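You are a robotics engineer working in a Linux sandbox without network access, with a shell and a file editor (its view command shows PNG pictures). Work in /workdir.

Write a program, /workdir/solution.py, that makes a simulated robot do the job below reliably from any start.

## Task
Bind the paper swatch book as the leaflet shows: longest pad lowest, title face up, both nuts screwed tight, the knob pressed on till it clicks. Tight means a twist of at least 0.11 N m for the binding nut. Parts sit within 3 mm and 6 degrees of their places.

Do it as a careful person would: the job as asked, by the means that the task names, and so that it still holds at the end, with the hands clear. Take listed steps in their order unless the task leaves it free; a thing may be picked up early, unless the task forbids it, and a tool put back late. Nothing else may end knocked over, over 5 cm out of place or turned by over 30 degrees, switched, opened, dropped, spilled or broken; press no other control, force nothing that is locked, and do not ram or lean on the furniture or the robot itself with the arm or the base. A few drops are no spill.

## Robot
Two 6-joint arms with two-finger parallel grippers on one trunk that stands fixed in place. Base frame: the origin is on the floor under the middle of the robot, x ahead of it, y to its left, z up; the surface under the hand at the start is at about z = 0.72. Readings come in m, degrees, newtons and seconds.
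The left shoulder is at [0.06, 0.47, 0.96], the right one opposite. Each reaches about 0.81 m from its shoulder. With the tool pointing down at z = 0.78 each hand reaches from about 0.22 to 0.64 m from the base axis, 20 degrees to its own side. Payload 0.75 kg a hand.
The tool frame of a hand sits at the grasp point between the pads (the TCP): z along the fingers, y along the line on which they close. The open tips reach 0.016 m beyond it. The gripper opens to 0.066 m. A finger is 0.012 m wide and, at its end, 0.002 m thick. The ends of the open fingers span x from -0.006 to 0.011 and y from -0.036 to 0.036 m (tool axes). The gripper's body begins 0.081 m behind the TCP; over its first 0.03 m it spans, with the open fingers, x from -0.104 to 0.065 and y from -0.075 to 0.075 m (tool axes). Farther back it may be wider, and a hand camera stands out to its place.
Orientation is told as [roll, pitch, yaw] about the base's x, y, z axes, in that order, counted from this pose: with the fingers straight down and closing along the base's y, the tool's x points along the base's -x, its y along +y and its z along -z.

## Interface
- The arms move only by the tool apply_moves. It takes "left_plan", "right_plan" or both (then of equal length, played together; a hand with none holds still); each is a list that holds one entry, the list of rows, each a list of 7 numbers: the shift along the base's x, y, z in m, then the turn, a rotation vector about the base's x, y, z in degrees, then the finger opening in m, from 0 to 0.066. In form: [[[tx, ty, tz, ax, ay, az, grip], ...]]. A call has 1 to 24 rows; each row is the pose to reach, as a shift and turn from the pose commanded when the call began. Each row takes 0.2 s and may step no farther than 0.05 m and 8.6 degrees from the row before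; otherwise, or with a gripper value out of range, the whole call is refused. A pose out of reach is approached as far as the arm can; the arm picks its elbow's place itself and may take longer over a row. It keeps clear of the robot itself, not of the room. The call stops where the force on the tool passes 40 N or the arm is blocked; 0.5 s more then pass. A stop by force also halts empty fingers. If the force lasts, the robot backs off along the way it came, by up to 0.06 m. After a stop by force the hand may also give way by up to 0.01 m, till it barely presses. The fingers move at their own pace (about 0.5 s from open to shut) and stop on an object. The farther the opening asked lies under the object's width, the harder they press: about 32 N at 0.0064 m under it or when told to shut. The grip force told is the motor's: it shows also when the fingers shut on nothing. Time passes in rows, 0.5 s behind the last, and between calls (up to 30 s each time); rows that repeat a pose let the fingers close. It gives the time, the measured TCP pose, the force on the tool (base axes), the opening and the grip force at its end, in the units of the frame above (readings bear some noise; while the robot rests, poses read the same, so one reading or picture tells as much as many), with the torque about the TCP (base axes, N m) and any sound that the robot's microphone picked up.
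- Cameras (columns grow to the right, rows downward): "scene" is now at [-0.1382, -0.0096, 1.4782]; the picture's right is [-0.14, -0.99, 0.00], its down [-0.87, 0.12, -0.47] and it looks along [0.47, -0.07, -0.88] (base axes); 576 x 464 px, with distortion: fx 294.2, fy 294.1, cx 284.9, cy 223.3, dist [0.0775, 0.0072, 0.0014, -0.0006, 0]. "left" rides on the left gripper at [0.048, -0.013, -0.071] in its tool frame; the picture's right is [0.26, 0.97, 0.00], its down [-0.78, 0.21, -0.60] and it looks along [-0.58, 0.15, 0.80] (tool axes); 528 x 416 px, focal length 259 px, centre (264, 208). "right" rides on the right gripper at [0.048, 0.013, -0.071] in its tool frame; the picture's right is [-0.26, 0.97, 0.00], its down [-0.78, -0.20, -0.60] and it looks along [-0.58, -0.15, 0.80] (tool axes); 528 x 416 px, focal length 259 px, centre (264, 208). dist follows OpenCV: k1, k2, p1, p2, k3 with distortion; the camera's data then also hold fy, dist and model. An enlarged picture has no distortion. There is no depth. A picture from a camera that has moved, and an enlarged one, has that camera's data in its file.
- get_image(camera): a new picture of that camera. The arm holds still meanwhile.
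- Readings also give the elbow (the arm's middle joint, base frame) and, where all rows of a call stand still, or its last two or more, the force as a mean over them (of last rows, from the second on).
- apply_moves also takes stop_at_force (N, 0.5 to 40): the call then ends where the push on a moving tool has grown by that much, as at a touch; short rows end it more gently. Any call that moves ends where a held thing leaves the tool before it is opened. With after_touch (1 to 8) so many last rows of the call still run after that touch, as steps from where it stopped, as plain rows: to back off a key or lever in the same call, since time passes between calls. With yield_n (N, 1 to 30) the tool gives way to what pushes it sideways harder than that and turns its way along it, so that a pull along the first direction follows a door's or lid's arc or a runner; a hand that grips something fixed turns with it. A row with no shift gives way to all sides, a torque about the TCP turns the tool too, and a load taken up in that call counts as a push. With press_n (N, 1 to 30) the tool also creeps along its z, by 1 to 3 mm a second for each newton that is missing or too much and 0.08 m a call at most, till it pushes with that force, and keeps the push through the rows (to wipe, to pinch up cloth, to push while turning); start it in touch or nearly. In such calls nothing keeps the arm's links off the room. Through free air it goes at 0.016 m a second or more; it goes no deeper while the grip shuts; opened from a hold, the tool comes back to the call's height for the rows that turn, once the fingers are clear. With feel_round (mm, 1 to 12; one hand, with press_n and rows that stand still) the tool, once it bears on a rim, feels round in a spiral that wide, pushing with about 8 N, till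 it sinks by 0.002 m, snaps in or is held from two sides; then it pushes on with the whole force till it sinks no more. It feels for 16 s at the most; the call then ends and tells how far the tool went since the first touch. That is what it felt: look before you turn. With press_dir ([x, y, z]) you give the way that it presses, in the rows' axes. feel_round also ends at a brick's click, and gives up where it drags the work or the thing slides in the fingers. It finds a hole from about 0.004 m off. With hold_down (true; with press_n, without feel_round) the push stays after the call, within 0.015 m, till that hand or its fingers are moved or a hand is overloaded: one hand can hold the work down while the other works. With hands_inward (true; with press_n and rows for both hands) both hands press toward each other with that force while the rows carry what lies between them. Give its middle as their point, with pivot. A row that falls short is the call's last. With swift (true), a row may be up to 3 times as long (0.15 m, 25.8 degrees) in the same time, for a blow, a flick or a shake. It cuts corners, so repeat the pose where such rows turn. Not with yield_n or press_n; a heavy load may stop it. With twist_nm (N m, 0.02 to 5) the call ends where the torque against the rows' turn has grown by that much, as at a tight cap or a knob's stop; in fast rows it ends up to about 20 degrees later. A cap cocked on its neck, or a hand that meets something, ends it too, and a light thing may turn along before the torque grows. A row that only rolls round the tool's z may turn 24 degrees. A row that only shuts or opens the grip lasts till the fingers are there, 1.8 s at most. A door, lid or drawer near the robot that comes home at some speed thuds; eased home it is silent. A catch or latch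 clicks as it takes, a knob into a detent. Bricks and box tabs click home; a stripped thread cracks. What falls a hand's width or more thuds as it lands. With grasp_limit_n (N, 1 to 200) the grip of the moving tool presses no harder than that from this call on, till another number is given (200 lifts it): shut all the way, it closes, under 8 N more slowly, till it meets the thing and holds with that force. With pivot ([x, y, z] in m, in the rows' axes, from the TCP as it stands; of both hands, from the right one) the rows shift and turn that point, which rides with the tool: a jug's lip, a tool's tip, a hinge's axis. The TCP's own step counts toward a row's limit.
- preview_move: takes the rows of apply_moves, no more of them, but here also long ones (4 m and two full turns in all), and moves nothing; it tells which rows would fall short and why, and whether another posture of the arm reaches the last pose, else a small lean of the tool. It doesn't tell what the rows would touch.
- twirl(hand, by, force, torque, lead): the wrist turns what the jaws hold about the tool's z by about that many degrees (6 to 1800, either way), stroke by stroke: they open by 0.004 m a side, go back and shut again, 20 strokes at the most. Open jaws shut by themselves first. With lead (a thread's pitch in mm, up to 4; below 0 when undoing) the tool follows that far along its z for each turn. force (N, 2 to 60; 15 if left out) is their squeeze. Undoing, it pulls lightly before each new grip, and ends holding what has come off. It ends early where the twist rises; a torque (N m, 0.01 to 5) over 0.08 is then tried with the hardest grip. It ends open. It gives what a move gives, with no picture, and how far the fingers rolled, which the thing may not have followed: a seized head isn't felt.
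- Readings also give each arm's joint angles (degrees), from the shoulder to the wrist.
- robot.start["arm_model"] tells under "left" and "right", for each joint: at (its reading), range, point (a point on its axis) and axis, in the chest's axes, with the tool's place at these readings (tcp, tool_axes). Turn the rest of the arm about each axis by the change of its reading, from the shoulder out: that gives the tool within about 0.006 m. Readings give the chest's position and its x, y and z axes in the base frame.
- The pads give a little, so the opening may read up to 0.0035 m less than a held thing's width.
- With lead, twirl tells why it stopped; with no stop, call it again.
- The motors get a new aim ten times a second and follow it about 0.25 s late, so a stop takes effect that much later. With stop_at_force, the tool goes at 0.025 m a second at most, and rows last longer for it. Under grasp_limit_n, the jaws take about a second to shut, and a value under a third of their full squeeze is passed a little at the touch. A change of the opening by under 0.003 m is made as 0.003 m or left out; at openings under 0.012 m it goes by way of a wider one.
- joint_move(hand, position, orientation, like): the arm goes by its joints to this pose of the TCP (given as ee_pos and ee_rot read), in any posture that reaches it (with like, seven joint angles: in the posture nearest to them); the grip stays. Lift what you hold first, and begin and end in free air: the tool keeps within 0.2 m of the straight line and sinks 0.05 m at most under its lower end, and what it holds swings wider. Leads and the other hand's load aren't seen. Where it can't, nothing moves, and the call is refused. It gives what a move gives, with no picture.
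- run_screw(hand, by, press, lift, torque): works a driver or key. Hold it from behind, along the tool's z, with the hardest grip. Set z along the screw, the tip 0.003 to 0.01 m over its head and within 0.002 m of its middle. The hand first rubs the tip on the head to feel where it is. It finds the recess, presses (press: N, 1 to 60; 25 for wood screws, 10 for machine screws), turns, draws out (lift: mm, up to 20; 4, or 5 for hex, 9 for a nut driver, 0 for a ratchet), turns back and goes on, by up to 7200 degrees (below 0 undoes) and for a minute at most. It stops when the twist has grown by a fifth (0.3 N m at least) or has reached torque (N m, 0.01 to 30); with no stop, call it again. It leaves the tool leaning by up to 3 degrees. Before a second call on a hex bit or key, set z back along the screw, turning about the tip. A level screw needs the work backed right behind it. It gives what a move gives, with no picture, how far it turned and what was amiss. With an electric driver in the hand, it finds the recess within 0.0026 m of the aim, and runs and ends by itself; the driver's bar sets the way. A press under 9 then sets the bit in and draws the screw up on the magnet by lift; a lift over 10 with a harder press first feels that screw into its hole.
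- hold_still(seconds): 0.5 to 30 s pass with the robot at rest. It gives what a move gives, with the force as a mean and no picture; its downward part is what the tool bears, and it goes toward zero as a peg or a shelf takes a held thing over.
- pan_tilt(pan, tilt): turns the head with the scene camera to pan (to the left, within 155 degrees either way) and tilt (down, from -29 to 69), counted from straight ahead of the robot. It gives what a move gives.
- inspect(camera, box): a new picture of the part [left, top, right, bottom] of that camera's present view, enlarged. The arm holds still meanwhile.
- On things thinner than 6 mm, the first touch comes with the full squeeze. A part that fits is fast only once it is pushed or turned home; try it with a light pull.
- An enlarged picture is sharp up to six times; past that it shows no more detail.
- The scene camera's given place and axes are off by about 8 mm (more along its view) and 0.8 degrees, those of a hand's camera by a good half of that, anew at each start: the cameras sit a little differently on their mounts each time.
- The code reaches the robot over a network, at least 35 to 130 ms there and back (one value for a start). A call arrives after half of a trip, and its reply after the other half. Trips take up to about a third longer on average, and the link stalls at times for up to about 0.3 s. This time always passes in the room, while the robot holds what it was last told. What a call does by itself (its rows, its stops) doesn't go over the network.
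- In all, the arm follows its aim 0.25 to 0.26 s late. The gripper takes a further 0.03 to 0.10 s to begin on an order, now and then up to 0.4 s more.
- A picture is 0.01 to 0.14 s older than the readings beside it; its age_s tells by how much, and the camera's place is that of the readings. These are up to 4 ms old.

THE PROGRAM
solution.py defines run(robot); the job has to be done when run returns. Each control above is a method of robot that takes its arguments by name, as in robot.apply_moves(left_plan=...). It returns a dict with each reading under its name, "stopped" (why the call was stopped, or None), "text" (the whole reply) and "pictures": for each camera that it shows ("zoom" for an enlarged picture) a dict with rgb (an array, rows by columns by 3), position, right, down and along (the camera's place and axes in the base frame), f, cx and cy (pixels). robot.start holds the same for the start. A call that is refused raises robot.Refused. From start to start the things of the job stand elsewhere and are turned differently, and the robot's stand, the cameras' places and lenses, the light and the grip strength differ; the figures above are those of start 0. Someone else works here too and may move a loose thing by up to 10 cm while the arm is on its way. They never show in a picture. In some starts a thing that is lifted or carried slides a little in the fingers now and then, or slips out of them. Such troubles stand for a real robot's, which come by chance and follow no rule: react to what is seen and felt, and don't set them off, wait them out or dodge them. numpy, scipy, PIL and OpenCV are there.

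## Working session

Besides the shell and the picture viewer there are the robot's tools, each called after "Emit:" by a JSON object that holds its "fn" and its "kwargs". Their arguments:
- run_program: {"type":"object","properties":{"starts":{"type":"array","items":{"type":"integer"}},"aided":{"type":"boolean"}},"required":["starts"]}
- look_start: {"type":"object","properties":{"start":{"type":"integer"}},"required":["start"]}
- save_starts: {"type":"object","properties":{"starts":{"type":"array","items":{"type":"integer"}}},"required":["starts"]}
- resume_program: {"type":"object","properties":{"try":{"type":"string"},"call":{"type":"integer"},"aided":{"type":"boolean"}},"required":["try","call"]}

Start 0 reads:
time_s: 0.0
left_ee_pos: [0.3459, 0.075, 1.0344]
left_ee_rot: [1.1, 0.7, -0.2]
left_ft_force: [0.7, 0.0, 0.8]
left_ft_torque: [0.02, 0.02, -0.04]
left_grip_width: 0.0659
left_finger_force: 0.0
left_joint angles: [54.1, 28.3, 0.0, 54.5, 0.0, 98.6, 53.8]
left_elbow: [0.1741, 0.3119, 1.1962]
right_ee_pos: [0.4411, -0.2719, 1.0046]
right_ee_rot: [-0.6, 1.1, 0.1]
right_ft_force: [-0.2, -0.6, -0.1]
right_ft_torque: [0.03, -0.02, 0.0]
right_grip_width: 0.0659
right_finger_force: 0.1
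right_joint angles: [27.5, 15.1, 0.0, 80.6, 0.0, 85.6, 27.3]
right_elbow: [0.18, -0.407, 1.234]
chest position: [-0.0, -0.0001, 0.96]
chest axes: [[1.0, 0.0, 0.0], [0.0, 1.0, 0.0], [0.0, 0.0, 1.0]]
head pan, tilt: [-8.0, 61.8]
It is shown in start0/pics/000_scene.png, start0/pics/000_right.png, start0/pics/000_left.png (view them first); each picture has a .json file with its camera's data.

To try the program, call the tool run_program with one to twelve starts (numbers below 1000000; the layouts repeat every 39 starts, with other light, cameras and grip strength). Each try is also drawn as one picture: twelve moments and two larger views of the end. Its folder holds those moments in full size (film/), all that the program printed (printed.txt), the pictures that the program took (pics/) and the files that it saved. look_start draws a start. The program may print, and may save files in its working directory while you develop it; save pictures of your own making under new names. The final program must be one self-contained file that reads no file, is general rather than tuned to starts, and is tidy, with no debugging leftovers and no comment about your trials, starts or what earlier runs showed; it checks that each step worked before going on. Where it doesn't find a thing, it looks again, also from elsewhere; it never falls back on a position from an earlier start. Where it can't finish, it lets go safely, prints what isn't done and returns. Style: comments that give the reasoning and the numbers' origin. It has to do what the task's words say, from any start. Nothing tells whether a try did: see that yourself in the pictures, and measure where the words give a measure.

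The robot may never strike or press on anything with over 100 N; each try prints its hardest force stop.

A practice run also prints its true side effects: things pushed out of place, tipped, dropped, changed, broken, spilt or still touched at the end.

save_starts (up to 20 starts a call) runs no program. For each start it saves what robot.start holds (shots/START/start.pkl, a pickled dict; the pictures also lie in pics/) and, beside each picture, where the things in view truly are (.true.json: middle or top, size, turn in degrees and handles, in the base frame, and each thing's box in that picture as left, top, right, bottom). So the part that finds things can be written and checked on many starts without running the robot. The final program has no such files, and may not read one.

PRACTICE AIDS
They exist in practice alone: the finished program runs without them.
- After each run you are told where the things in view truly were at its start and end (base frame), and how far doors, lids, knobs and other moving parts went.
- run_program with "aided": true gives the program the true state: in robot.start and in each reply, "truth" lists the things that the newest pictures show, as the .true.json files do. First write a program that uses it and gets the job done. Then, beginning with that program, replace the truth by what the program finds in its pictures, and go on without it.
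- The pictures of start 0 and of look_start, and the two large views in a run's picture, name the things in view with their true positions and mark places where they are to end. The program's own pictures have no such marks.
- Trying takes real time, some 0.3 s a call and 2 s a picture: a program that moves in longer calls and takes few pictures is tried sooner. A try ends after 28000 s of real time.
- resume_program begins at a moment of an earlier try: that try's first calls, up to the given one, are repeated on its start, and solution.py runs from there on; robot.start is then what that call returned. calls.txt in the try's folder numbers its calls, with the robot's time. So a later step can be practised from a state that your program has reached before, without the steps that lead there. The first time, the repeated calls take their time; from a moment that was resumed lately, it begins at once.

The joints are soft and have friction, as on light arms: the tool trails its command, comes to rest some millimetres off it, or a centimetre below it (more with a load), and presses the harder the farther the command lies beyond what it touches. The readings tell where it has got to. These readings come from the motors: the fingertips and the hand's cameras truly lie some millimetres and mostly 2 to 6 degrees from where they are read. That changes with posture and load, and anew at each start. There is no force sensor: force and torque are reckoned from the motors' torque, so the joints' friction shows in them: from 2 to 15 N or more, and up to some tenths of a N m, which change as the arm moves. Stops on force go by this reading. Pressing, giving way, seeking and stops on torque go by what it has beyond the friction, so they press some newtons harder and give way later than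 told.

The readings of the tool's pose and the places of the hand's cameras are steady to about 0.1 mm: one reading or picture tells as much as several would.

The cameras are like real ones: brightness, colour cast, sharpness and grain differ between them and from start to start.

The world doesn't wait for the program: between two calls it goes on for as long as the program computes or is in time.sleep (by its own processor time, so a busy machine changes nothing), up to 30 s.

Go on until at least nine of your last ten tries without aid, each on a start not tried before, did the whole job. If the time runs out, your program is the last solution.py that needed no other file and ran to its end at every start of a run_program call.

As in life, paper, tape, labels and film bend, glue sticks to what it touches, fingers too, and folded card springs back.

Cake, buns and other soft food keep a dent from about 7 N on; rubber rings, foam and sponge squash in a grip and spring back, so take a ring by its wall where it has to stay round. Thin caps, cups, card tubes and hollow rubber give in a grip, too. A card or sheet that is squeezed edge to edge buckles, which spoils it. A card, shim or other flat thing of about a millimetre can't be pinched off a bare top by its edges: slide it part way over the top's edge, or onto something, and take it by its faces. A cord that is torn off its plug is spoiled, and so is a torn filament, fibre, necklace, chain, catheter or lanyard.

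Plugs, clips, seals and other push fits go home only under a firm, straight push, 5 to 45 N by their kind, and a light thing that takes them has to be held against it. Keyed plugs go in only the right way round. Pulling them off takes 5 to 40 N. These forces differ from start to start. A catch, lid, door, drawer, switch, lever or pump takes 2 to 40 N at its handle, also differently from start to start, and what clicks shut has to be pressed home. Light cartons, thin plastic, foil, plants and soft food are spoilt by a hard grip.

```bash
cd /workdir; ls -laR . | head -50; for f in start0/pics/*.json; do echo $f; cat $f; echo; done; nproc; free -g; python3 --version; pip list 2>/dev/null
```

```text
.:
total 16
drwxr-xr-x  4 agent agent 4096 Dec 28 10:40 .
drwxr-xr-x 22 root  root  4096 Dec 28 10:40 ..
drwxr-xr-x  2 agent agent 4096 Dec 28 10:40 pics
drwxr-xr-x  3 agent agent 4096 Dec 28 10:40 start0

./pics:
total 8
drwxr-xr-x 2 agent agent 4096 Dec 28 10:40 .
drwxr-xr-x 4 agent agent 4096 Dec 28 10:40 ..

./start0:
total 12
drwxr-xr-x 3 agent agent 4096 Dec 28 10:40 .
drwxr-xr-x 4 agent agent 4096 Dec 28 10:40 ..
drwxr-xr-x 2 agent agent 4096 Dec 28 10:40 pics

./start0/pics:
total 972
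drwxr-xr-x 2 agent agent   4096 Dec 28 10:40 .
drwxr-xr-x 3 agent agent   4096 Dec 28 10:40 ..
-rw-r--r-- 1 agent agent    198 Jan  1  1970 000_left.json
-rw-r--r-- 1 agent agent 262418 Jan  1  1970 000_left.png
-rw-r--r-- 1 agent agent    201 Jan  1  1970 000_right.json
-rw-r--r-- 1 agent agent 311072 Jan  1  1970 000_right.png
-rw-r--r-- 1 agent agent    278 Jan  1  1970 000_scene.json
-rw-r--r-- 1 agent agent 396018 Jan  1  1970 000_scene.png
start0/pics/000_left.json
{"position": [0.2986, 0.0605, 1.1064], "right": [-0.2518, 0.9675, 0.0218], "down": [0.7847, 0.1909, 0.5897], "along": [0.5664, 0.1656, -0.8073], "f": 259.1, "cx": 264.0, "cy": 208.0, "age_s": 0.054}
start0/pics/000_right.json
{"position": [0.3946, -0.2583, 1.0761], "right": [0.2531, 0.9673, -0.0155], "down": [0.7883, -0.1969, 0.5829], "along": [0.5608, -0.1598, -0.8125], "f": 259.1, "cx": 264.0, "cy": 208.0, "age_s": 0.029}
start0/pics/000_scene.json
{"position": [-0.1382, -0.0096, 1.4782], "right": [-0.1385, -0.9904, 0.0], "down": [-0.873, 0.1221, -0.4722], "along": [0.4677, -0.0654, -0.8815], "f": 294.2, "cx": 284.9, "cy": 223.3, "fy": 294.1, "dist": [0.0775, 0.0072, 0.0014, -0.0006, 0], "model": "radial", "age_s": 0.034}
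2
               total        used        free      shared  buff/cache   available
Mem:               3           0           3           0           0           3
Swap:              0           0           0
Python 3.13.15
```

View /workdir/start0/pics/000_scene.png

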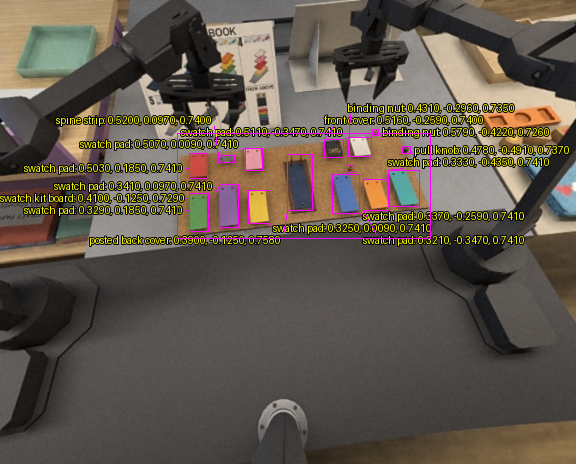

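View /workdir/start0/pics/000_right.png

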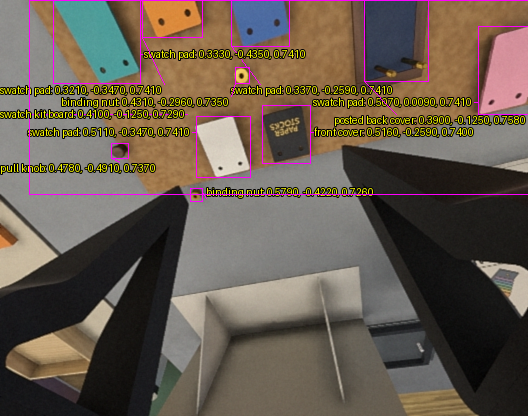

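View /workdir/start0/pics/000_left.png

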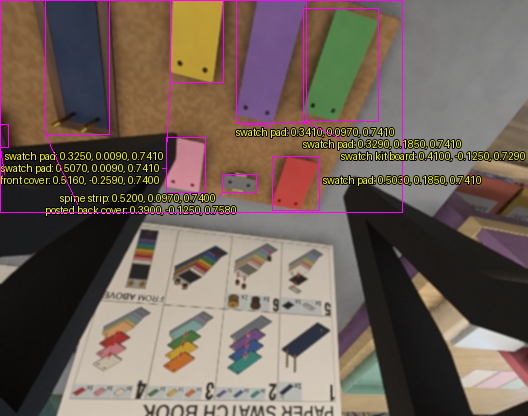

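Emit:
{"fn": "save_starts", "kwargs": {"starts": [0,1,2,3,4,5,6,7,8,9,10,11,12,13,14,15,16,17,18,19]}}

```text
shots/0: start.pkl, pics/000_scene.true.json, pics/000_right.true.json, pics/000_left.true.json
shots/1: start.pkl, pics/000_scene.true.json, pics/000_right.true.json, pics/000_left.true.json
shots/2: start.pkl, pics/000_scene.true.json, pics/000_right.true.json, pics/000_left.true.json
shots/3: start.pkl, pics/000_scene.true.json, pics/000_right.true.json, pics/000_left.true.json
shots/4: start.pkl, pics/000_scene.true.json, pics/000_right.true.json, pics/000_left.true.json
shots/5: start.pkl, pics/000_scene.true.json, pics/000_right.true.json, pics/000_left.true.json
shots/6: start.pkl, pics/000_scene.true.json, pics/000_right.true.json, pics/000_left.true.json
shots/7: start.pkl, pics/000_scene.true.json, pics/000_right.true.json, pics/000_left.true.json
shots/8: start.pkl, pics/000_scene.true.json, pics/000_right.true.json, pics/000_left.true.json
shots/9: start.pkl, pics/000_scene.true.json, pics/000_right.true.json, pics/000_left.true.json
shots/10: start.pkl, pics/000_scene.true.json, pics/000_right.true.json, pics/000_left.true.json
shots/11: start.pkl, pics/000_scene.true.json, pics/000_right.true.json, pics/000_left.true.json
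shots/12: start.pkl, pics/000_scene.true.json, pics/000_right.true.json, pics/000_left.true.json
shots/13: start.pkl, pics/000_scene.true.json, pics/000_right.true.json, pics/000_left.true.json
shots/14: start.pkl, pics/000_scene.true.json, pics/000_right.true.json, pics/000_left.true.json
shots/15: start.pkl, pics/000_scene.true.json, pics/000_right.true.json, pics/000_left.true.json
shots/16: start.pkl, pics/000_scene.true.json, pics/000_right.true.json, pics/000_left.true.json
shots/17: start.pkl, pics/000_scene.true.json, pics/000_right.true.json, pics/000_left.true.json
shots/18: start.pkl, pics/000_scene.true.json, pics/000_right.true.json, pics/000_left.true.json
shots/19: start.pkl, pics/000_scene.true.json, pics/000_right.true.json, pics/000_left.true.json
```

Emit:
{"fn": "look_start", "kwargs": {"start": 1}}

```text
time_s: 0.0
left_ee_pos: [0.3213, 0.1483, 1.061]
left_ee_rot: [0.9, 0.8, -0.2]
left_ft_force: [-1.2, -0.6, 0.3]
left_ft_torque: [0.03, 0.03, 0.0]
left_grip_width: 0.0661
left_finger_force: 0.1
left_joint angles: [50.9, 11.7, 0.0, 74.6, 0.0, 94.9, 50.6]
left_elbow: [0.1352, 0.3769, 1.2419]
right_ee_pos: [0.3239, -0.1395, 1.0263]
right_ee_rot: [-1.0, 0.7, 0.2]
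right_ft_force: [-0.2, -0.3, 0.1]
right_ft_torque: [-0.04, -0.02, 0.01]
right_grip_width: 0.0661
right_finger_force: 0.1
right_joint angles: [51.4, 13.3, 0.0, 79.0, 0.0, 88.9, 51.1]
right_elbow: [0.139, -0.371, 1.2382]
chest position: [0.0001, -0.0001, 0.96]
chest axes: [[1.0, 0.0, 0.0], [0.0, 1.0, 0.0], [0.0, 0.0, 1.0]]
head pan, tilt: [-1.8, 45.9]
pictures: runs/002_start1/pics/000_scene.png, runs/002_start1/pics/000_right.png, runs/002_start1/pics/000_left.png
```

View /workdir/runs/002_start1/pics/000_scene.png

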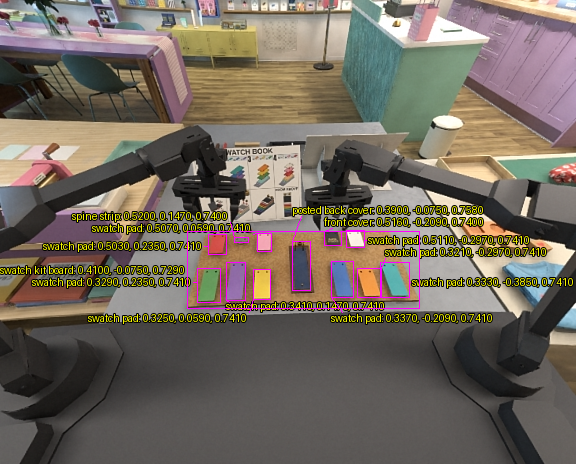

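```bash
cd /workdir; cat shots/0/pics/000_scene.true.json; echo; python3 -c "
import pickle
s=pickle.load(open('shots/0/start.pkl','rb'))
for k,v in s.items():
    if k=='pictures':
        for c,p in v.items(): print(c,{kk:(vv if kk!='rgb' else vv.shape) for kk,vv in p.items()})
    else: print(k,repr(v))
"; python3 -c "import cv2,scipy,numpy,PIL;print(cv2.__version__,scipy.__version__,numpy.__version__,PIL.__version__)"; python3 -c "import matplotlib"
```

```text
{"time_s": 0.0, "things": [{"name": "swatch pad", "centre": [0.341, 0.097, 0.741], "size": [0.052, 0.142, 0.004], "yaw": -90.0, "tilt": 0, "foot_top_z": [0.739, 0.743], "box": [219, 184, 238, 227]}, {"name": "swatch pad", "centre": [0.337, -0.259, 0.741], "size": [0.052, 0.134, 0.004], "yaw": -90.0, "tilt": 0, "foot_top_z": [0.739, 0.743], "box": [332, 174, 359, 213]}, {"name": "swatch pad", "centre": [0.333, -0.435, 0.741], "size": [0.052, 0.126, 0.004], "yaw": -90.0, "tilt": 0, "foot_top_z": [0.739, 0.743], "box": [388, 170, 419, 206]}, {"name": "swatch pad", "centre": [0.329, 0.185, 0.741], "size": [0.052, 0.118, 0.004], "yaw": -90.0, "tilt": 0, "foot_top_z": [0.739, 0.743], "box": [189, 193, 208, 231]}, {"name": "swatch pad", "centre": [0.325, 0.009, 0.741], "size": [0.052, 0.11, 0.004], "yaw": -90.0, "tilt": 0, "foot_top_z": [0.739, 0.743], "box": [248, 190, 269, 223]}, {"name": "swatch pad", "centre": [0.321, -0.347, 0.741], "size": [0.052, 0.102, 0.004], "yaw": -90.0, "tilt": 0, "foot_top_z": [0.739, 0.743], "box": [363, 179, 389, 210]}, {"name": "swatch pad", "centre": [0.503, 0.185, 0.741], "size": [0.052, 0.094, 0.004], "yaw": -90.0, "tilt": 0, "foot_top_z": [0.739, 0.743], "box": [189, 153, 207, 178]}, {"name": "swatch pad", "centre": [0.507, 0.009, 0.741], "size": [0.052, 0.086, 0.004], "yaw": -90.0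, "tilt": 0, "foot_top_z": [0.739, 0.743], "box": [245, 148, 262, 170]}, {"name": "swatch pad", "centre": [0.511, -0.347, 0.741], "size": [0.052, 0.078, 0.004], "yaw": -90.0, "tilt": 0, "foot_top_z": [0.739, 0.743], "box": [349, 137, 371, 156]}, {"name": "front cover", "centre": [0.516, -0.259, 0.74], "size": [0.052, 0.068, 0.003], "yaw": -90.0, "tilt": 0, "foot_top_z": [0.739, 0.742], "box": [324, 139, 343, 157]}, {"name": "spine strip", "centre": [0.52, 0.097, 0.74], "size": [0.052, 0.024, 0.003], "yaw": -90.0, "tilt": 0, "foot_top_z": [0.739, 0.742], "box": [218, 155, 234, 162]}, {"name": "binding nut", "centre": [0.431, -0.296, 0.735], "size": [0.016, 0.016, 0.013], "yaw": -164.0, "tilt": 0, "foot_top_z": [0.729, 0.742], "box": [347, 165, 353, 172]}, {"name": "binding nut", "centre": [0.579, -0.422, 0.726], "size": [0.016, 0.016, 0.013], "yaw": 31.0, "tilt": 0, "foot_top_z": [0.72, 0.733], "box": [372, 129, 378, 135]}, {"name": "pull knob", "centre": [0.478, -0.491, 0.737], "size": [0.018, 0.018, 0.017], "yaw": -32.0, "tilt": 0, "foot_top_z": [0.729, 0.746], "box": [402, 146, 410, 153]}, {"name": "posted back cover", "centre": [0.39, -0.125, 0.758], "size": [0.052, 0.172, 0.057], "yaw": -90.0, "tilt": 0, "foot_top_z": [0.729, 0.786], "box": [287, 154, 312, 210]}, {"name": "swatch kit board", "centre": [0.41, -0.125, 0.729], "size": [0.74, 0.3, 0.019], "yaw": -90.0, "tilt": 0, "foot_top_z": [0.72, 0.739], "box": [177, 133, 430, 238]}]}
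stopped None
text 'time_s: 0.0\nleft_ee_pos: [0.3459, 0.075, 1.0344]\nleft_ee_rot: [1.1, 0.7, -0.2]\nleft_ft_force: [0.7, 0.0, 0.8]\nleft_ft_torque: [0.02, 0.02, -0.04]\nleft_grip_width: 0.0659\nleft_finger_force: 0.0\nleft_joint angles: [54.1, 28.3, 0.0, 54.5, 0.0, 98.6, 53.8]\nleft_elbow: [0.1741, 0.3119, 1.1962]\nright_ee_pos: [0.4411, -0.2719, 1.0046]\nright_ee_rot: [-0.6, 1.1, 0.1]\nright_ft_force: [-0.2, -0.6, -0.1]\nright_ft_torque: [0.03, -0.02, 0.0]\nright_grip_width: 0.0659\nright_finger_force: 0.1\nright_joint angles: [27.5, 15.1, 0.0, 80.6, 0.0, 85.6, 27.3]\nright_elbow: [0.18, -0.407, 1.234]\nchest position: [-0.0, -0.0001, 0.96]\nchest axes: [[1.0, 0.0, 0.0], [0.0, 1.0, 0.0], [0.0, 0.0, 1.0]]\nhead pan, tilt: [-8.0, 61.8]'
time_s 0.0
left_ee_pos [0.3459, 0.075, 1.0344]
left_ee_rot [1.1, 0.7, -0.2]
left_ft_force [0.7, 0.0, 0.8]
left_ft_torque [0.02, 0.02, -0.04]
left_grip_width 0.0659
left_finger_force 0.0
left_joint angles [54.1, 28.3, 0.0, 54.5, 0.0, 98.6, 53.8]
left_elbow [0.1741, 0.3119, 1.1962]
right_ee_pos [0.4411, -0.2719, 1.0046]
right_ee_rot [-0.6, 1.1, 0.1]
right_ft_force [-0.2, -0.6, -0.1]
right_ft_torque [0.03, -0.02, 0.0]
right_grip_width 0.0659
right_finger_force 0.1
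right_joint angles [27.5, 15.1, 0.0, 80.6, 0.0, 85.6, 27.3]
right_elbow [0.18, -0.407, 1.234]
chest position [-0.0, -0.0001, 0.96]
chest axes [[1.0, 0.0, 0.0], [0.0, 1.0, 0.0], [0.0, 0.0, 1.0]]
head pan, tilt [-8.0, 61.8]
scene {'position': array([-0.1382, -0.0096,  1.4782]), 'right': array([-0.1385, -0.9904,  0.    ]), 'down': array([-0.873 ,  0.1221, -0.4722]), 'along': array([ 0.4677, -0.0654, -0.8815]), 'f': 294.2, 'cx': 284.9, 'cy': 223.3, 'fy': 294.1, 'dist': array([ 0.0775,  0.0072,  0.0014, -0.0006,  0.    ]), 'model': 'radial', 'age_s': 0.034, 'rgb': (464, 576, 3)}
right {'position': array([ 0.3946, -0.2583,  1.0761]), 'right': array([ 0.2531,  0.9673, -0.0155]), 'down': array([ 0.7883, -0.1969,  0.5829]), 'along': array([ 0.5608, -0.1598, -0.8125]), 'f': 259.1, 'cx': 264.0, 'cy': 208.0, 'age_s': 0.029, 'rgb': (416, 528, 3)}
left {'position': array([0.2986, 0.0605, 1.1064]), 'right': array([-0.2518,  0.9675,  0.0218]), 'down': array([0.7847, 0.1909, 0.5897]), 'along': array([ 0.5664,  0.1656, -0.8073]), 'f': 259.1, 'cx': 264.0, 'cy': 208.0, 'age_s': 0.054, 'rgb': (416, 528, 3)}
arm_model {'left': {'at': [54.12, 28.26, 0.0, 54.45, 0.01, 98.6, 53.84], 'range': [[-175.0, 175.0], [-104.0, 70.0], [0.0, 0.0], [2.0, 178.0], [-175.0, 175.0], [-105.0, 126.0], [-175.0, 175.0]], 'point': [[0.06, 0.47, -0.048], [0.06, 0.47, 0.0], [0.06, 0.47, 0.0], [0.174, 0.3124, 0.236], [0.2903, 0.1517, 0.2614], [0.3484, 0.0713, 0.2741], [0.347, 0.0733, 0.1694]], 'axis': [[0.0, 0.0, -1.0], [0.8102, 0.5861, 0.0], [0.0, 0.0, 0.0], [0.8102, 0.5861, 0.0], [-0.5814, 0.8037, -0.1268], [0.8102, 0.5861, -0.0002], [0.0137, -0.0185, 0.9997]], 'slides': [False, False, False, False, False, False, False], 'tcp': [0.3458, 0.075, 0.0744], 'tool_axes': [[-0.9999, 0.004, 0.0129], [0.0042, 0.9998, 0.0184],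 [-0.0129, 0.0185, -0.9997]]}, 'right': {'at': [27.47, 15.1, 0.0, 80.61, -0.01, 85.6, 27.27], 'range': [[-175.0, 175.0], [-104.0, 70.0], [0.0, 0.0], [2.0, 178.0], [-175.0, 175.0], [-105.0, 126.0], [-175.0, 175.0]], 'point': [[0.06, -0.47, -0.0481], [0.06, -0.47, 0.0], [0.06, -0.47, 0.0], [0.1804, -0.4074, 0.2741], [0.3569, -0.3156, 0.2542], [0.4452, -0.2697, 0.2443], [0.4431, -0.2708, 0.1396]], 'axis': [[0.0, 0.0, 1.0], [-0.4613, 0.8872, 0.0], [0.0, 0.0, 0.0], [-0.4613, 0.8872, 0.0], [0.8828, 0.459, -0.0995], [-0.4613, 0.8872, -0.0001], [-0.0202, -0.0107, -0.9997]], 'slides': [False, False, False, False, False, False, False], 'tcp': [0.4412, -0.2718, 0.0446], 'tool_axes': [[-0.9998, -0.0026, 0.0194], [-0.0028, 0.9999, -0.0106], [-0.0194, -0.0107, -0.9998]]}}
4.12.0 1.16.1 2.3.5 12.3.0Traceback (most recent call last):
  File "<string>", line 1, in <module>
    import matplotlib
ModuleNotFoundError: No module named 'matplotlib'
```

Emit:
{"fn": "save_starts", "kwargs": {"starts": [20,21,22,23,24,25,26,27,28,29,30,31,32,33,34,35,36,37,38]}}

```text
shots/20: start.pkl, pics/000_scene.true.json, pics/000_right.true.json, pics/000_left.true.json
shots/21: start.pkl, pics/000_scene.true.json, pics/000_right.true.json, pics/000_left.true.json
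shots/22: start.pkl, pics/000_scene.true.json, pics/000_right.true.json, pics/000_left.true.json
shots/23: start.pkl, pics/000_scene.true.json, pics/000_right.true.json, pics/000_left.true.json
shots/24: start.pkl, pics/000_scene.true.json, pics/000_right.true.json, pics/000_left.true.json
shots/25: start.pkl, pics/000_scene.true.json, pics/000_right.true.json, pics/000_left.true.json
shots/26: start.pkl, pics/000_scene.true.json, pics/000_right.true.json, pics/000_left.true.json
shots/27: start.pkl, pics/000_scene.true.json, pics/000_right.true.json, pics/000_left.true.json
shots/28: start.pkl, pics/000_scene.true.json, pics/000_right.true.json, pics/000_left.true.json
shots/29: start.pkl, pics/000_scene.true.json, pics/000_right.true.json, pics/000_left.true.json
shots/30: start.pkl, pics/000_scene.true.json, pics/000_right.true.json, pics/000_left.true.json
shots/31: start.pkl, pics/000_scene.true.json, pics/000_right.true.json, pics/000_left.true.json
shots/32: start.pkl, pics/000_scene.true.json, pics/000_right.true.json, pics/000_left.true.json
shots/33: start.pkl, pics/000_scene.true.json, pics/000_right.true.json, pics/000_left.true.json
shots/34: start.pkl, pics/000_scene.true.json, pics/000_right.true.json, pics/000_left.true.json
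shots/35: start.pkl, pics/000_scene.true.json, pics/000_right.true.json, pics/000_left.true.json
shots/36: start.pkl, pics/000_scene.true.json, pics/000_right.true.json, pics/000_left.true.json
shots/37: start.pkl, pics/000_scene.true.json, pics/000_right.true.json, pics/000_left.true.json
shots/38: start.pkl, pics/000_scene.true.json, pics/000_right.true.json, pics/000_left.true.json
```

```bash
cd /workdir; ls; cat > truthtab.py <<'E'
import json,pickle,glob
for s in range(39):
    T={}
    st=pickle.load(open(f'shots/{s}/start.pkl','rb'))
    best=[]
    for c in ['scene','left','right']:
        for t in json.load(open(f'shots/{s}/pics/000_{c}.true.json'))['things']:
            T[(t['name'],tuple(t['centre']))]=t
    print('==',s,st['head pan, tilt'],st['left_ee_pos'],st['right_ee_pos'])
    o=''
    for t in T.values():
        if t['name']=='swatch pad': o+=f" L{int(t['size'][1]*1000)}:{t['centre'][:2]}{t['yaw']:.0f}"
        else: print('   ',t['name'],t['centre'],t['size'],t['yaw'],t['tilt'],t['foot_top_z'])
    print('   ',o)
E
python3 truthtab.py | head -150
```

```text
pics
runs
shots
start0
== 0 [-8.0, 61.8] [0.3459, 0.075, 1.0344] [0.4411, -0.2719, 1.0046]
    front cover [0.516, -0.259, 0.74] [0.052, 0.068, 0.003] -90.0 0 [0.739, 0.742]
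    spine strip [0.52, 0.097, 0.74] [0.052, 0.024, 0.003] -90.0 0 [0.739, 0.742]
    binding nut [0.431, -0.296, 0.735] [0.016, 0.016, 0.013] -164.0 0 [0.729, 0.742]
    binding nut [0.579, -0.422, 0.726] [0.016, 0.016, 0.013] 31.0 0 [0.72, 0.733]
    pull knob [0.478, -0.491, 0.737] [0.018, 0.018, 0.017] -32.0 0 [0.729, 0.746]
    posted back cover [0.39, -0.125, 0.758] [0.052, 0.172, 0.057] -90.0 0 [0.729, 0.786]
    swatch kit board [0.41, -0.125, 0.729] [0.74, 0.3, 0.019] -90.0 0 [0.72, 0.739]
     L142:[0.341, 0.097]-90 L134:[0.337, -0.259]-90 L126:[0.333, -0.435]-90 L118:[0.329, 0.185]-90 L110:[0.325, 0.009]-90 L102:[0.321, -0.347]-90 L94:[0.503, 0.185]-90 L86:[0.507, 0.009]-90 L78:[0.511, -0.347]-90
== 1 [-1.8, 45.9] [0.3213, 0.1483, 1.061] [0.3239, -0.1395, 1.0263]
    front cover [0.516, -0.209, 0.74] [0.052, 0.068, 0.003] -90.0 0 [0.739, 0.742]
    spine strip [0.52, 0.147, 0.74] [0.052, 0.024, 0.003] -90.0 0 [0.739, 0.742]
    binding nut [0.58, 0.118, 0.726] [0.016, 0.016, 0.013] 155.0 0 [0.72, 0.733]
    binding nut [0.497, -0.08, 0.735] [0.016, 0.016, 0.013] -179.0 0 [0.729, 0.742]
    pull knob [0.579, -0.269, 0.728] [0.018, 0.018, 0.017] -6.0 0 [0.72, 0.737]
    posted back cover [0.39, -0.075, 0.758] [0.052, 0.172, 0.057] -90.0 0 [0.729, 0.786]
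    swatch kit board [0.41, -0.075, 0.729] [0.74, 0.3, 0.019] -90.0 0 [0.72, 0.739]
     L142:[0.341, 0.147]-90 L134:[0.337, -0.209]-90 L126:[0.333, -0.385]-90 L118:[0.329, 0.235]-90 L110:[0.325, 0.059]-90 L102:[0.321, -0.297]-90 L94:[0.503, 0.235]-90 L86:[0.507, 0.059]-90 L78:[0.511, -0.297]-90Traceback (most recent call last):
  File "/workdir/truthtab.py", line 9, in <module>
    print('==',s,st['head pan, tilt'],st['left_ee_pos'],st['right_ee_pos'])
                 ~~^^^^^^^^^^^^^^^^^^
KeyError: 'head pan, tilt'
```

```bash
cd /workdir; sed -i "s/st\['head pan, tilt'\]/st.get('head pan, tilt')/" truthtab.py; python3 truthtab.py > tt.txt; grep -E "==|board|posted" tt.txt | paste - - - | cut -c1-260; python3 -c "
import pickle
s=pickle.load(open('shots/2/start.pkl','rb')); print(s['text']); print(s.keys()); print(s['pictures'].keys())"
```

```text
== 0 [-8.0, 61.8] [0.3459, 0.075, 1.0344] [0.4411, -0.2719, 1.0046]	    posted back cover [0.39, -0.125, 0.758] [0.052, 0.172, 0.057] -90.0 0 [0.729, 0.786]	    swatch kit board [0.41, -0.125, 0.729] [0.74, 0.3, 0.019] -90.0 0 [0.72, 0.739]
== 1 [-1.8, 45.9] [0.3213, 0.1483, 1.061] [0.3239, -0.1395, 1.0263]	    posted back cover [0.39, -0.075, 0.758] [0.052, 0.172, 0.057] -90.0 0 [0.729, 0.786]	    swatch kit board [0.41, -0.075, 0.729] [0.74, 0.3, 0.019] -90.0 0 [0.72, 0.739]
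== 2 None [0.3646, 0.2034, 0.9808] [0.3443, -0.0721, 0.9606]	    posted back cover [0.39, -0.075, 0.758] [0.052, 0.172, 0.057] -90.0 0 [0.729, 0.786]	    swatch kit board [0.41, -0.075, 0.729] [0.74, 0.3, 0.019] -90.0 0 [0.72, 0.739]
== 3 [7.6, 64.2] [0.386, 0.3356, 1.0504] [0.3779, -0.64, 0.9291]	== 4 [-11.6, 57.2] [0.3541, 0.2223, 1.0606] [0.3275, -0.1316, 1.0569]	    posted back cover [0.39, -0.075, 0.758] [0.052, 0.172, 0.057] -90.0 0 [0.729, 0.786]
    swatch kit board [0.41, -0.075, 0.729] [0.74, 0.3, 0.019] -90.0 0 [0.72, 0.739]	== 5 [-4.1, 60.8] [0.3205, 0.1497, 1.0109] [0.3279, -0.1307, 1.044]	    posted back cover [0.39, -0.075, 0.758] [0.052, 0.172, 0.057] -90.0 0 [0.729, 0.786]
    swatch kit board [0.41, -0.075, 0.729] [0.74, 0.3, 0.019] -90.0 0 [0.72, 0.739]	== 6 [-14.5, 56.6] [0.3317, 0.1221, 0.9916] [0.3249, -0.1381, 1.0432]	    posted back cover [0.39, -0.125, 0.758] [0.052, 0.172, 0.057] -90.0 0 [0.729, 0.786]
    swatch kit board [0.41, -0.125, 0.729] [0.74, 0.3, 0.019] -90.0 0 [0.72, 0.739]	== 7 None [0.406, 0.2759, 0.9893] [0.3494, -0.0419, 1.0212]	    posted back cover [0.39, -0.075, 0.758] [0.052, 0.172, 0.057] -90.0 0 [0.729, 0.786]
    swatch kit board [0.41, -0.075, 0.729] [0.74, 0.3, 0.019] -90.0 0 [0.72, 0.739]	== 8 [0.7, 48.3] [0.3665, 0.2, 0.9946] [0.3226, -0.1442, 1.0564]	    posted back cover [0.39, -0.075, 0.758] [0.052, 0.172, 0.057] -90.0 0 [0.729, 0.786]
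    swatch kit board [0.41, -0.075, 0.729] [0.74, 0.3, 0.019] -90.0 0 [0.72, 0.739]	== 9 None [0.3288, 0.1308, 1.0289] [0.3252, -0.136, 1.0108]	    posted back cover [0.44, -0.125, 0.758] [0.052, 0.172, 0.057] -90.0 0 [0.729, 0.786]
    swatch kit board [0.46, -0.125, 0.729] [0.74, 0.3, 0.019] -90.0 0 [0.72, 0.739]	== 10 [-14.8, 47.2] [0.3351, 0.1121, 1.0146] [0.4172, -0.257, 1.0056]	    posted back cover [0.39, -0.175, 0.758] [0.052, 0.172, 0.057] -90.0 0 [0.729, 0.786]
    swatch kit board [0.41, -0.175, 0.729] [0.74, 0.3, 0.019] -90.0 0 [0.72, 0.739]	== 11 [-25.4, 50.4] [0.3347, 0.1123, 1.0035] [0.4079, -0.2712, 0.9721]	    posted back cover [0.39, -0.175, 0.758] [0.052, 0.172, 0.057] -90.0 0 [0.729, 0.786]
    swatch kit board [0.41, -0.175, 0.729] [0.74, 0.3, 0.019] -90.0 0 [0.72, 0.739]	== 12 None [0.341, 0.2419, 1.0626] [0.3968, -0.1249, 0.9565]	    posted back cover [0.39, -0.075, 0.758] [0.052, 0.172, 0.057] -90.0 0 [0.729, 0.786]
    swatch kit board [0.41, -0.075, 0.729] [0.74, 0.3, 0.019] -90.0 0 [0.72, 0.739]	== 13 [-7.9, 55.7] [0.3884, 0.1524, 0.9578] [0.2623, -0.1216, 1.0671]	    posted back cover [0.44, -0.075, 0.758] [0.052, 0.172, 0.057] -90.0 0 [0.729, 0.786]
    swatch kit board [0.46, -0.075, 0.729] [0.74, 0.3, 0.019] -90.0 0 [0.72, 0.739]	== 14 [3.2, 51.4] [0.364, 0.2062, 1.0326] [0.2793, -0.0709, 1.0606]	    posted back cover [0.39, -0.075, 0.758] [0.052, 0.172, 0.057] -90.0 0 [0.729, 0.786]
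    swatch kit board [0.41, -0.075, 0.729] [0.74, 0.3, 0.019] -90.0 0 [0.72, 0.739]	== 15 None [0.3461, 0.2357, 1.0487] [0.2836, -0.0493, 1.0509]	    posted back cover [0.39, -0.075, 0.758] [0.052, 0.172, 0.057] -90.0 0 [0.729, 0.786]
    swatch kit board [0.41, -0.075, 0.729] [0.74, 0.3, 0.019] -90.0 0 [0.72, 0.739]	== 16 [1.4, 59.7] [0.4383, 0.3078, 1.0271] [0.3928, -0.1369, 0.9557]	    posted back cover [0.39, -0.075, 0.758] [0.052, 0.172, 0.057] -90.0 0 [0.729, 0.786]
    swatch kit board [0.41, -0.075, 0.729] [0.74, 0.3, 0.019] -90.0 0 [0.72, 0.739]	== 17 [-1.6, 52.1] [0.3673, 0.1997, 1.0004] [0.2834, -0.0523, 1.0635]	    posted back cover [0.39, -0.075, 0.758] [0.052, 0.172, 0.057] -90.0 0 [0.729, 0.786]
    swatch kit board [0.41, -0.075, 0.729] [0.74, 0.3, 0.019] -90.0 0 [0.72, 0.739]	== 18 None [0.3179, 0.1552, 1.0211] [0.2727, -0.0968, 1.0611]	    posted back cover [0.39, -0.075, 0.758] [0.052, 0.172, 0.057] -90.0 0 [0.729, 0.786]
    swatch kit board [0.41, -0.075, 0.729] [0.74, 0.3, 0.019] -90.0 0 [0.72, 0.739]	== 19 None [0.3573, 0.2172, 1.0187] [0.3276, -0.1321, 1.0005]	    posted back cover [0.39, -0.075, 0.758] [0.052, 0.172, 0.057] -90.0 0 [0.729, 0.786]
    swatch kit board [0.41, -0.075, 0.729] [0.74, 0.3, 0.019] -90.0 0 [0.72, 0.739]	== 20 [6.8, 45.7] [0.4245, 0.3061, 1.007] [0.2868, -0.0268, 1.051]	    posted back cover [0.44, -0.025, 0.758] [0.052, 0.172, 0.057] -90.0 0 [0.729, 0.786]
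    swatch kit board [0.46, -0.025, 0.729] [0.74, 0.3, 0.019] -90.0 0 [0.72, 0.739]	== 21 [0.6, 57.0] [0.3105, 0.1714, 1.0667] [0.3353, -0.1071, 1.0035]	    posted back cover [0.44, -0.075, 0.758] [0.052, 0.172, 0.057] -90.0 0 [0.729, 0.786]
    swatch kit board [0.46, -0.075, 0.729] [0.74, 0.3, 0.019] -90.0 0 [0.72, 0.739]	== 22 [-13.9, 44.3] [0.2755, 0.0877, 1.056] [0.3657, -0.2013, 1.0366]	    posted back cover [0.44, -0.125, 0.758] [0.052, 0.172, 0.057] -90.0 0 [0.729, 0.786]
    swatch kit board [0.46, -0.125, 0.729] [0.74, 0.3, 0.019] -90.0 0 [0.72, 0.739]	== 23 [-12.6, 56.9] [0.3253, 0.1392, 0.9893] [0.3203, -0.1481, 1.0435]	    posted back cover [0.44, -0.125, 0.758] [0.052, 0.172, 0.057] -90.0 0 [0.729, 0.786]
    swatch kit board [0.46, -0.125, 0.729] [0.74, 0.3, 0.019] -90.0 0 [0.72, 0.739]	== 24 [-8.4, 59.4] [0.3623, 0.2081, 1.008] [0.3404, -0.091, 1.0218]	    posted back cover [0.39, -0.075, 0.758] [0.052, 0.172, 0.057] -90.0 0 [0.729, 0.786]
    swatch kit board [0.41, -0.075, 0.729] [0.74, 0.3, 0.019] -90.0 0 [0.72, 0.739]	== 25 [-18.9, 44.6] [0.331, 0.1248, 1.0328] [0.3676, -0.1975, 0.9926]	    posted back cover [0.44, -0.125, 0.758] [0.052, 0.172, 0.057] -90.0 0 [0.729, 0.786]
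    swatch kit board [0.46, -0.125, 0.729] [0.74, 0.3, 0.019] -90.0 0 [0.72, 0.739]	== 26 None [0.4327, 0.2956, 1.0157] [0.3399, -0.0917, 1.0004]	    posted back cover [0.44, -0.025, 0.758] [0.052, 0.172, 0.057] -90.0 0 [0.729, 0.786]
    swatch kit board [0.46, -0.025, 0.729] [0.74, 0.3, 0.019] -90.0 0 [0.72, 0.739]	== 27 [-13.9, 58.6] [0.3363, 0.109, 1.0482] [0.3304, -0.1237, 1.0446]	    posted back cover [0.39, -0.125, 0.758] [0.052, 0.172, 0.057] -90.0 0 [0.729, 0.786]
    swatch kit board [0.41, -0.125, 0.729] [0.74, 0.3, 0.019] -90.0 0 [0.72, 0.739]	== 28 [-4.6, 51.1] [0.4107, 0.2536, 1.0095] [0.3348, -0.1106, 1.0379]	    posted back cover [0.39, -0.075, 0.758] [0.052, 0.172, 0.057] -90.0 0 [0.729, 0.786]
    swatch kit board [0.41, -0.075, 0.729] [0.74, 0.3, 0.019] -90.0 0 [0.72, 0.739]	== 29 None [0.3808, 0.1701, 0.9767] [0.3667, -0.1986, 0.9704]	    posted back cover [0.44, -0.125, 0.758] [0.052, 0.172, 0.057] -90.0 0 [0.729, 0.786]
    swatch kit board [0.46, -0.125, 0.729] [0.74, 0.3, 0.019] -90.0 0 [0.72, 0.739]	== 30 [-19.7, 45.5] [0.3945, 0.1353, 0.9584] [0.318, -0.1536, 1.0662]	    posted back cover [0.44, -0.125, 0.758] [0.052, 0.172, 0.057] -90.0 0 [0.729, 0.786]
    swatch kit board [0.46, -0.125, 0.729] [0.74, 0.3, 0.019] -90.0 0 [0.72, 0.739]	== 31 [-2.8, 43.8] [0.3724, 0.189, 0.9626] [0.2696, -0.1044, 1.0598]	    posted back cover [0.44, -0.075, 0.758] [0.052, 0.172, 0.057] -90.0 0 [0.729, 0.786]
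    swatch kit board [0.46, -0.075, 0.729] [0.74, 0.3, 0.019] -90.0 0 [0.72, 0.739]	== 32 [-9.2, 51.5] [0.3998, 0.2363, 0.9948] [0.386, -0.1565, 0.9591]	    posted back cover [0.39, -0.075, 0.758] [0.052, 0.172, 0.057] -90.0 0 [0.729, 0.786]
    swatch kit board [0.41, -0.075, 0.729] [0.74, 0.3, 0.019] -90.0 0 [0.72, 0.739]	== 33 [3.0, 61.7] [0.4536, 0.262, 0.9675] [0.3301, -0.1251, 0.9914]	    posted back cover [0.44, -0.025, 0.758] [0.052, 0.172, 0.057] -90.0 0 [0.729, 0.786]
    swatch kit board [0.46, -0.025, 0.729] [0.74, 0.3, 0.019] -90.0 0 [0.72, 0.739]	== 34 None [0.3364, 0.1071, 1.0341] [0.3289, -0.1285, 1.0387]	    posted back cover [0.44, -0.125, 0.758] [0.052, 0.172, 0.057] -90.0 0 [0.729, 0.786]
    swatch kit board [0.46, -0.125, 0.729] [0.74, 0.3, 0.019] -90.0 0 [0.72, 0.739]	== 35 [-15.8, 56.2] [0.3171, 0.1574, 1.062] [0.3332, -0.1152, 0.9983]	    posted back cover [0.39, -0.075, 0.758] [0.052, 0.172, 0.057] -90.0 0 [0.729, 0.786]
    swatch kit board [0.41, -0.075, 0.729] [0.74, 0.3, 0.019] -90.0 0 [0.72, 0.739]	== 36 None [0.3578, 0.217, 1.0192] [0.2816, -0.0622, 1.0481]	    posted back cover [0.44, -0.025, 0.758] [0.052, 0.172, 0.057] -90.0 0 [0.729, 0.786]
    swatch kit board [0.46, -0.025, 0.729] [0.74, 0.3, 0.019] -90.0 0 [0.72, 0.739]	== 37 None [0.3848, 0.1609, 0.974] [0.3551, -0.2205, 1.0581]	    posted back cover [0.44, -0.125, 0.758] [0.052, 0.172, 0.057] -90.0 0 [0.729, 0.786]
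    swatch kit board [0.46, -0.125, 0.729] [0.74, 0.3, 0.019] -90.0 0 [0.72, 0.739]	== 38 [-4.7, 57.5] [0.3314, 0.1234, 1.0266] [0.3505, -0.2277, 1.0349]	    posted back cover [0.39, -0.175, 0.758] [0.052, 0.172, 0.057] -90.0 0 [0.729, 0.786]
    swatch kit board [0.41, -0.175, 0.729] [0.74, 0.3, 0.019] -90.0 0 [0.72, 0.739]		
time_s: 0.0
left_ee_pos: [0.3646, 0.2034, 0.9808]
left_ee_rot: [0.8, 0.8, -0.2]
left_ft_force: [-0.4, 0.2, 0.1]
left_ft_torque: [0.0, 0.0, 0.01]
left_grip_width: 0.066
left_finger_force: 0.1
left_joint angles: [41.2, 11.0, 0.0, 91.1, 0.0, 79.1, 41.0]
left_elbow: [0.1471, 0.3939, 1.243]
right_ee_pos: [0.3443, -0.0721, 0.9606]
right_ee_rot: [-1.1, 0.8, 0.4]
right_ft_force: [0.4, -0.6, -0.4]
right_ft_torque: [0.02, 0.01, -0.03]
right_grip_width: 0.066
right_finger_force: 0.1
right_joint angles: [54.5, 28.5, 0.0, 68.2, 0.0, 84.7, 54.0]
right_elbow: [0.1741, -0.3111, 1.195]
chest position: [0.0001, -0.0001, 0.9602]
chest axes: [[1.0, 0.0, 0.0], [0.0, 1.0, 0.0], [0.0, 0.0, 1.0]]
dict_keys(['stopped', 'text', 'time_s', 'left_ee_pos', 'left_ee_rot', 'left_ft_force', 'left_ft_torque', 'left_grip_width', 'left_finger_force', 'left_joint angles', 'left_elbow', 'right_ee_pos', 'right_ee_rot', 'right_ft_force', 'right_ft_torque', 'right_grip_width', 'right_finger_force', 'right_joint angles', 'right_elbow', 'chest position', 'chest axes', 'pictures', 'arm_model'])
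dict_keys(['scene', 'right', 'left'])
```

```bash
cd /workdir; cat > mont.py <<'E'
import pickle,numpy as np
from PIL import Image,ImageDraw
def sheet(ids,name):
    W=Image.new('RGB',(576*3,464*((len(ids)+2)//3)))
    for i,s in enumerate(ids):
        st=pickle.load(open(f'shots/{s}/start.pkl','rb'))
        im=Image.fromarray(st['pictures']['scene']['rgb']); ImageDraw.Draw(im).text((5,5),str(s),fill='yellow')
        W.paste(im,(576*(i%3),464*(i//3)))
    W.save(name)
sheet([2,3,7,9,10,12,20,26,29],'m1.png')
E
python3 mont.py; python3 - <<'E'
import json,pickle
for s in range(39):
    T={}
    for c in ['scene','left','right']:
        for t in json.load(open(f'shots/{s}/pics/000_{c}.true.json'))['things']:
            T[(t['name'],tuple(t['centre']))]=t
    b=[t for t in T.values() if 'posted' in t['name']]
    if not b: print(s,'none',[t['name'] for t in T.values()]); continue
    b=b[0]['centre']
    rel=lambda t:(round((t['centre'][0]-b[0])*1000),round((t['centre'][1]-b[1])*1000))
    print(s,b[:2],' '.join(f"{t['name'][:5]}{rel(t)}z{t['foot_top_z'][0]}" for t in T.values() if 'nut' in t['name'] or 'knob' in t['name']), hash(tuple(sorted((t['size'][1],rel(t),t['yaw']) for t in T.values() if t['name'] in('swatch pad','front cover','spine strip'))))%1000, len(T), set(t['name'] for t in T.values())-{'swatch pad','front cover','spine strip','binding nut','pull knob','posted back cover','swatch kit board'})
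E
```

```text
0 [0.39, -0.125] bindi(41, -171)z0.729 bindi(189, -297)z0.72 pull (88, -366)z0.729 109 16 set()
1 [0.39, -0.075] bindi(190, 193)z0.72 bindi(107, -5)z0.729 pull (189, -194)z0.72 109 16 set()
2 [0.39, -0.075] bindi(54, -266)z0.729 bindi(189, 199)z0.72 109 15 set()
3 none ['swatch pad', 'swatch pad', 'swatch pad', 'swatch pad', 'swatch pad', 'swatch pad', 'swatch pad', 'swatch pad', 'swatch pad', 'front cover', 'spine strip', 'binding nut', 'binding nut', 'pull knob', 'folded blue t-shirt', 'round stamp']
4 [0.39, -0.075] bindi(186, 272)z0.72 bindi(243, -30)z0.72 109 15 set()
5 [0.39, -0.075] bindi(203, 118)z0.72 bindi(260, -111)z0.72 pull (20, -200)z0.729 109 16 set()
6 [0.39, -0.125] bindi(197, 134)z0.72 bindi(190, -71)z0.72 pull (36, -332)z0.729 109 16 set()
7 [0.39, -0.075] bindi(203, -61)z0.72 bindi(186, 276)z0.72 pull (11, -62)z0.729 109 16 set()
8 [0.39, -0.075] bindi(195, 184)z0.72 bindi(25, -68)z0.729 pull (185, 18)z0.72 109 16 set()
9 [0.44, -0.125] bindi(129, -38)z0.729 bindi(124, 81)z0.729 109 15 set()
10 [0.39, -0.175] bindi(224, 54)z0.72 bindi(201, 108)z0.72 pull (123, -365)z0.729 109 16 set()
11 [0.39, -0.175] bindi(93, 201)z0.729 bindi(194, 103)z0.72 pull (93, -350)z0.729 109 16 set()
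12 [0.39, -0.075] bindi(108, 389)z0.72 bindi(83, 183)z0.729 pull (187, 5)z0.72 109 16 set()
13 [0.44, -0.075] bindi(22, -259)z0.729 bindi(219, -131)z0.72 pull (3, -392)z0.72 109 16 set()
14 [0.39, -0.075] bindi(224, -117)z0.72 bindi(66, 187)z0.729 pull (35, -79)z0.729 109 16 set()
15 [0.39, -0.075] bindi(115, -62)z0.729 bindi(18, 126)z0.729 pull (212, -6)z0.72 109 16 set()
16 [0.39, -0.075] bindi(110, -5)z0.729 pull (16, -392)z0.72 109 16 {'swatch book leaflet'}
17 [0.39, -0.075] bindi(222, -30)z0.72 bindi(215, 141)z0.72 pull (220, -89)z0.72 109 16 set()
18 [0.39, -0.075] bindi(196, 295)z0.72 bindi(5, -195)z0.729 pull (27, -75)z0.729 109 16 set()
19 [0.39, -0.075] bindi(61, -145)z0.729 bindi(30, -69)z0.729 pull (72, -75)z0.729 109 16 set()
20 [0.44, -0.025] bindi(10, -54)z0.729 bindi(113, 64)z0.729 pull (81, -51)z0.729 109 16 set()
21 [0.44, -0.075] bindi(70, 189)z0.729 bindi(30, -202)z0.729 pull (47, -68)z0.729 109 16 set()
22 [0.44, -0.125] bindi(239, -14)z0.72 bindi(99, -68)z0.729 pull (50, -360)z0.729 109 16 set()
23 [0.44, -0.125] bindi(51, 258)z0.729 bindi(196, -270)z0.72 109 15 set()
24 [0.39, -0.075] bindi(190, 239)z0.72 bindi(-5, -57)z0.729 pull (148, -362)z0.729 109 16 set()
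25 [0.44, -0.125] bindi(48, -205)z0.729 bindi(43, -55)z0.729 pull (133, -295)z0.729 109 16 set()
26 [0.44, -0.025] bindi(205, 264)z0.72 bindi(157, -283)z0.729 109 15 set()
27 [0.39, -0.125] bindi(38, -213)z0.729 bindi(111, -23)z0.729 pull (120, -334)z0.729 109 16 set()
28 [0.39, -0.075] bindi(203, 208)z0.72 bindi(210, 165)z0.72 pull (247, -145)z0.72 109 16 set()
29 [0.44, -0.125] bindi(131, 26)z0.729 pull (50, -132)z0.729 109 15 set()
30 [0.44, -0.125] bindi(31, -207)z0.729 bindi(186, -132)z0.72 109 16 {'swatch book leaflet'}
31 [0.44, -0.075] bindi(189, 28)z0.72 bindi(37, -216)z0.729 pull (120, -289)z0.729 109 16 set()
32 [0.39, -0.075] bindi(234, -8)z0.72 bindi(208, -145)z0.72 pull (122, -311)z0.729 109 16 set()
33 [0.44, -0.025] bindi(62, -171)z0.729 bindi(46, -315)z0.729 pull (188, -300)z0.72 109 16 set()
34 [0.44, -0.125] bindi(133, 5)z0.729 bindi(206, -93)z0.72 109 15 set()
35 [0.39, -0.075] bindi(254, -186)z0.72 bindi(161, -21)z0.729 pull (28, -239)z0.729 109 16 set()
36 [0.44, -0.025] bindi(217, 125)z0.72 bindi(127, -15)z0.729 109 15 set()
37 [0.44, -0.125] bindi(2, -54)z0.729 bindi(189, -141)z0.72 pull (36, -319)z0.729 109 16 set()
38 [0.39, -0.175] bindi(187, 247)z0.72 pull (94, -78)z0.729 109 15 set()
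```

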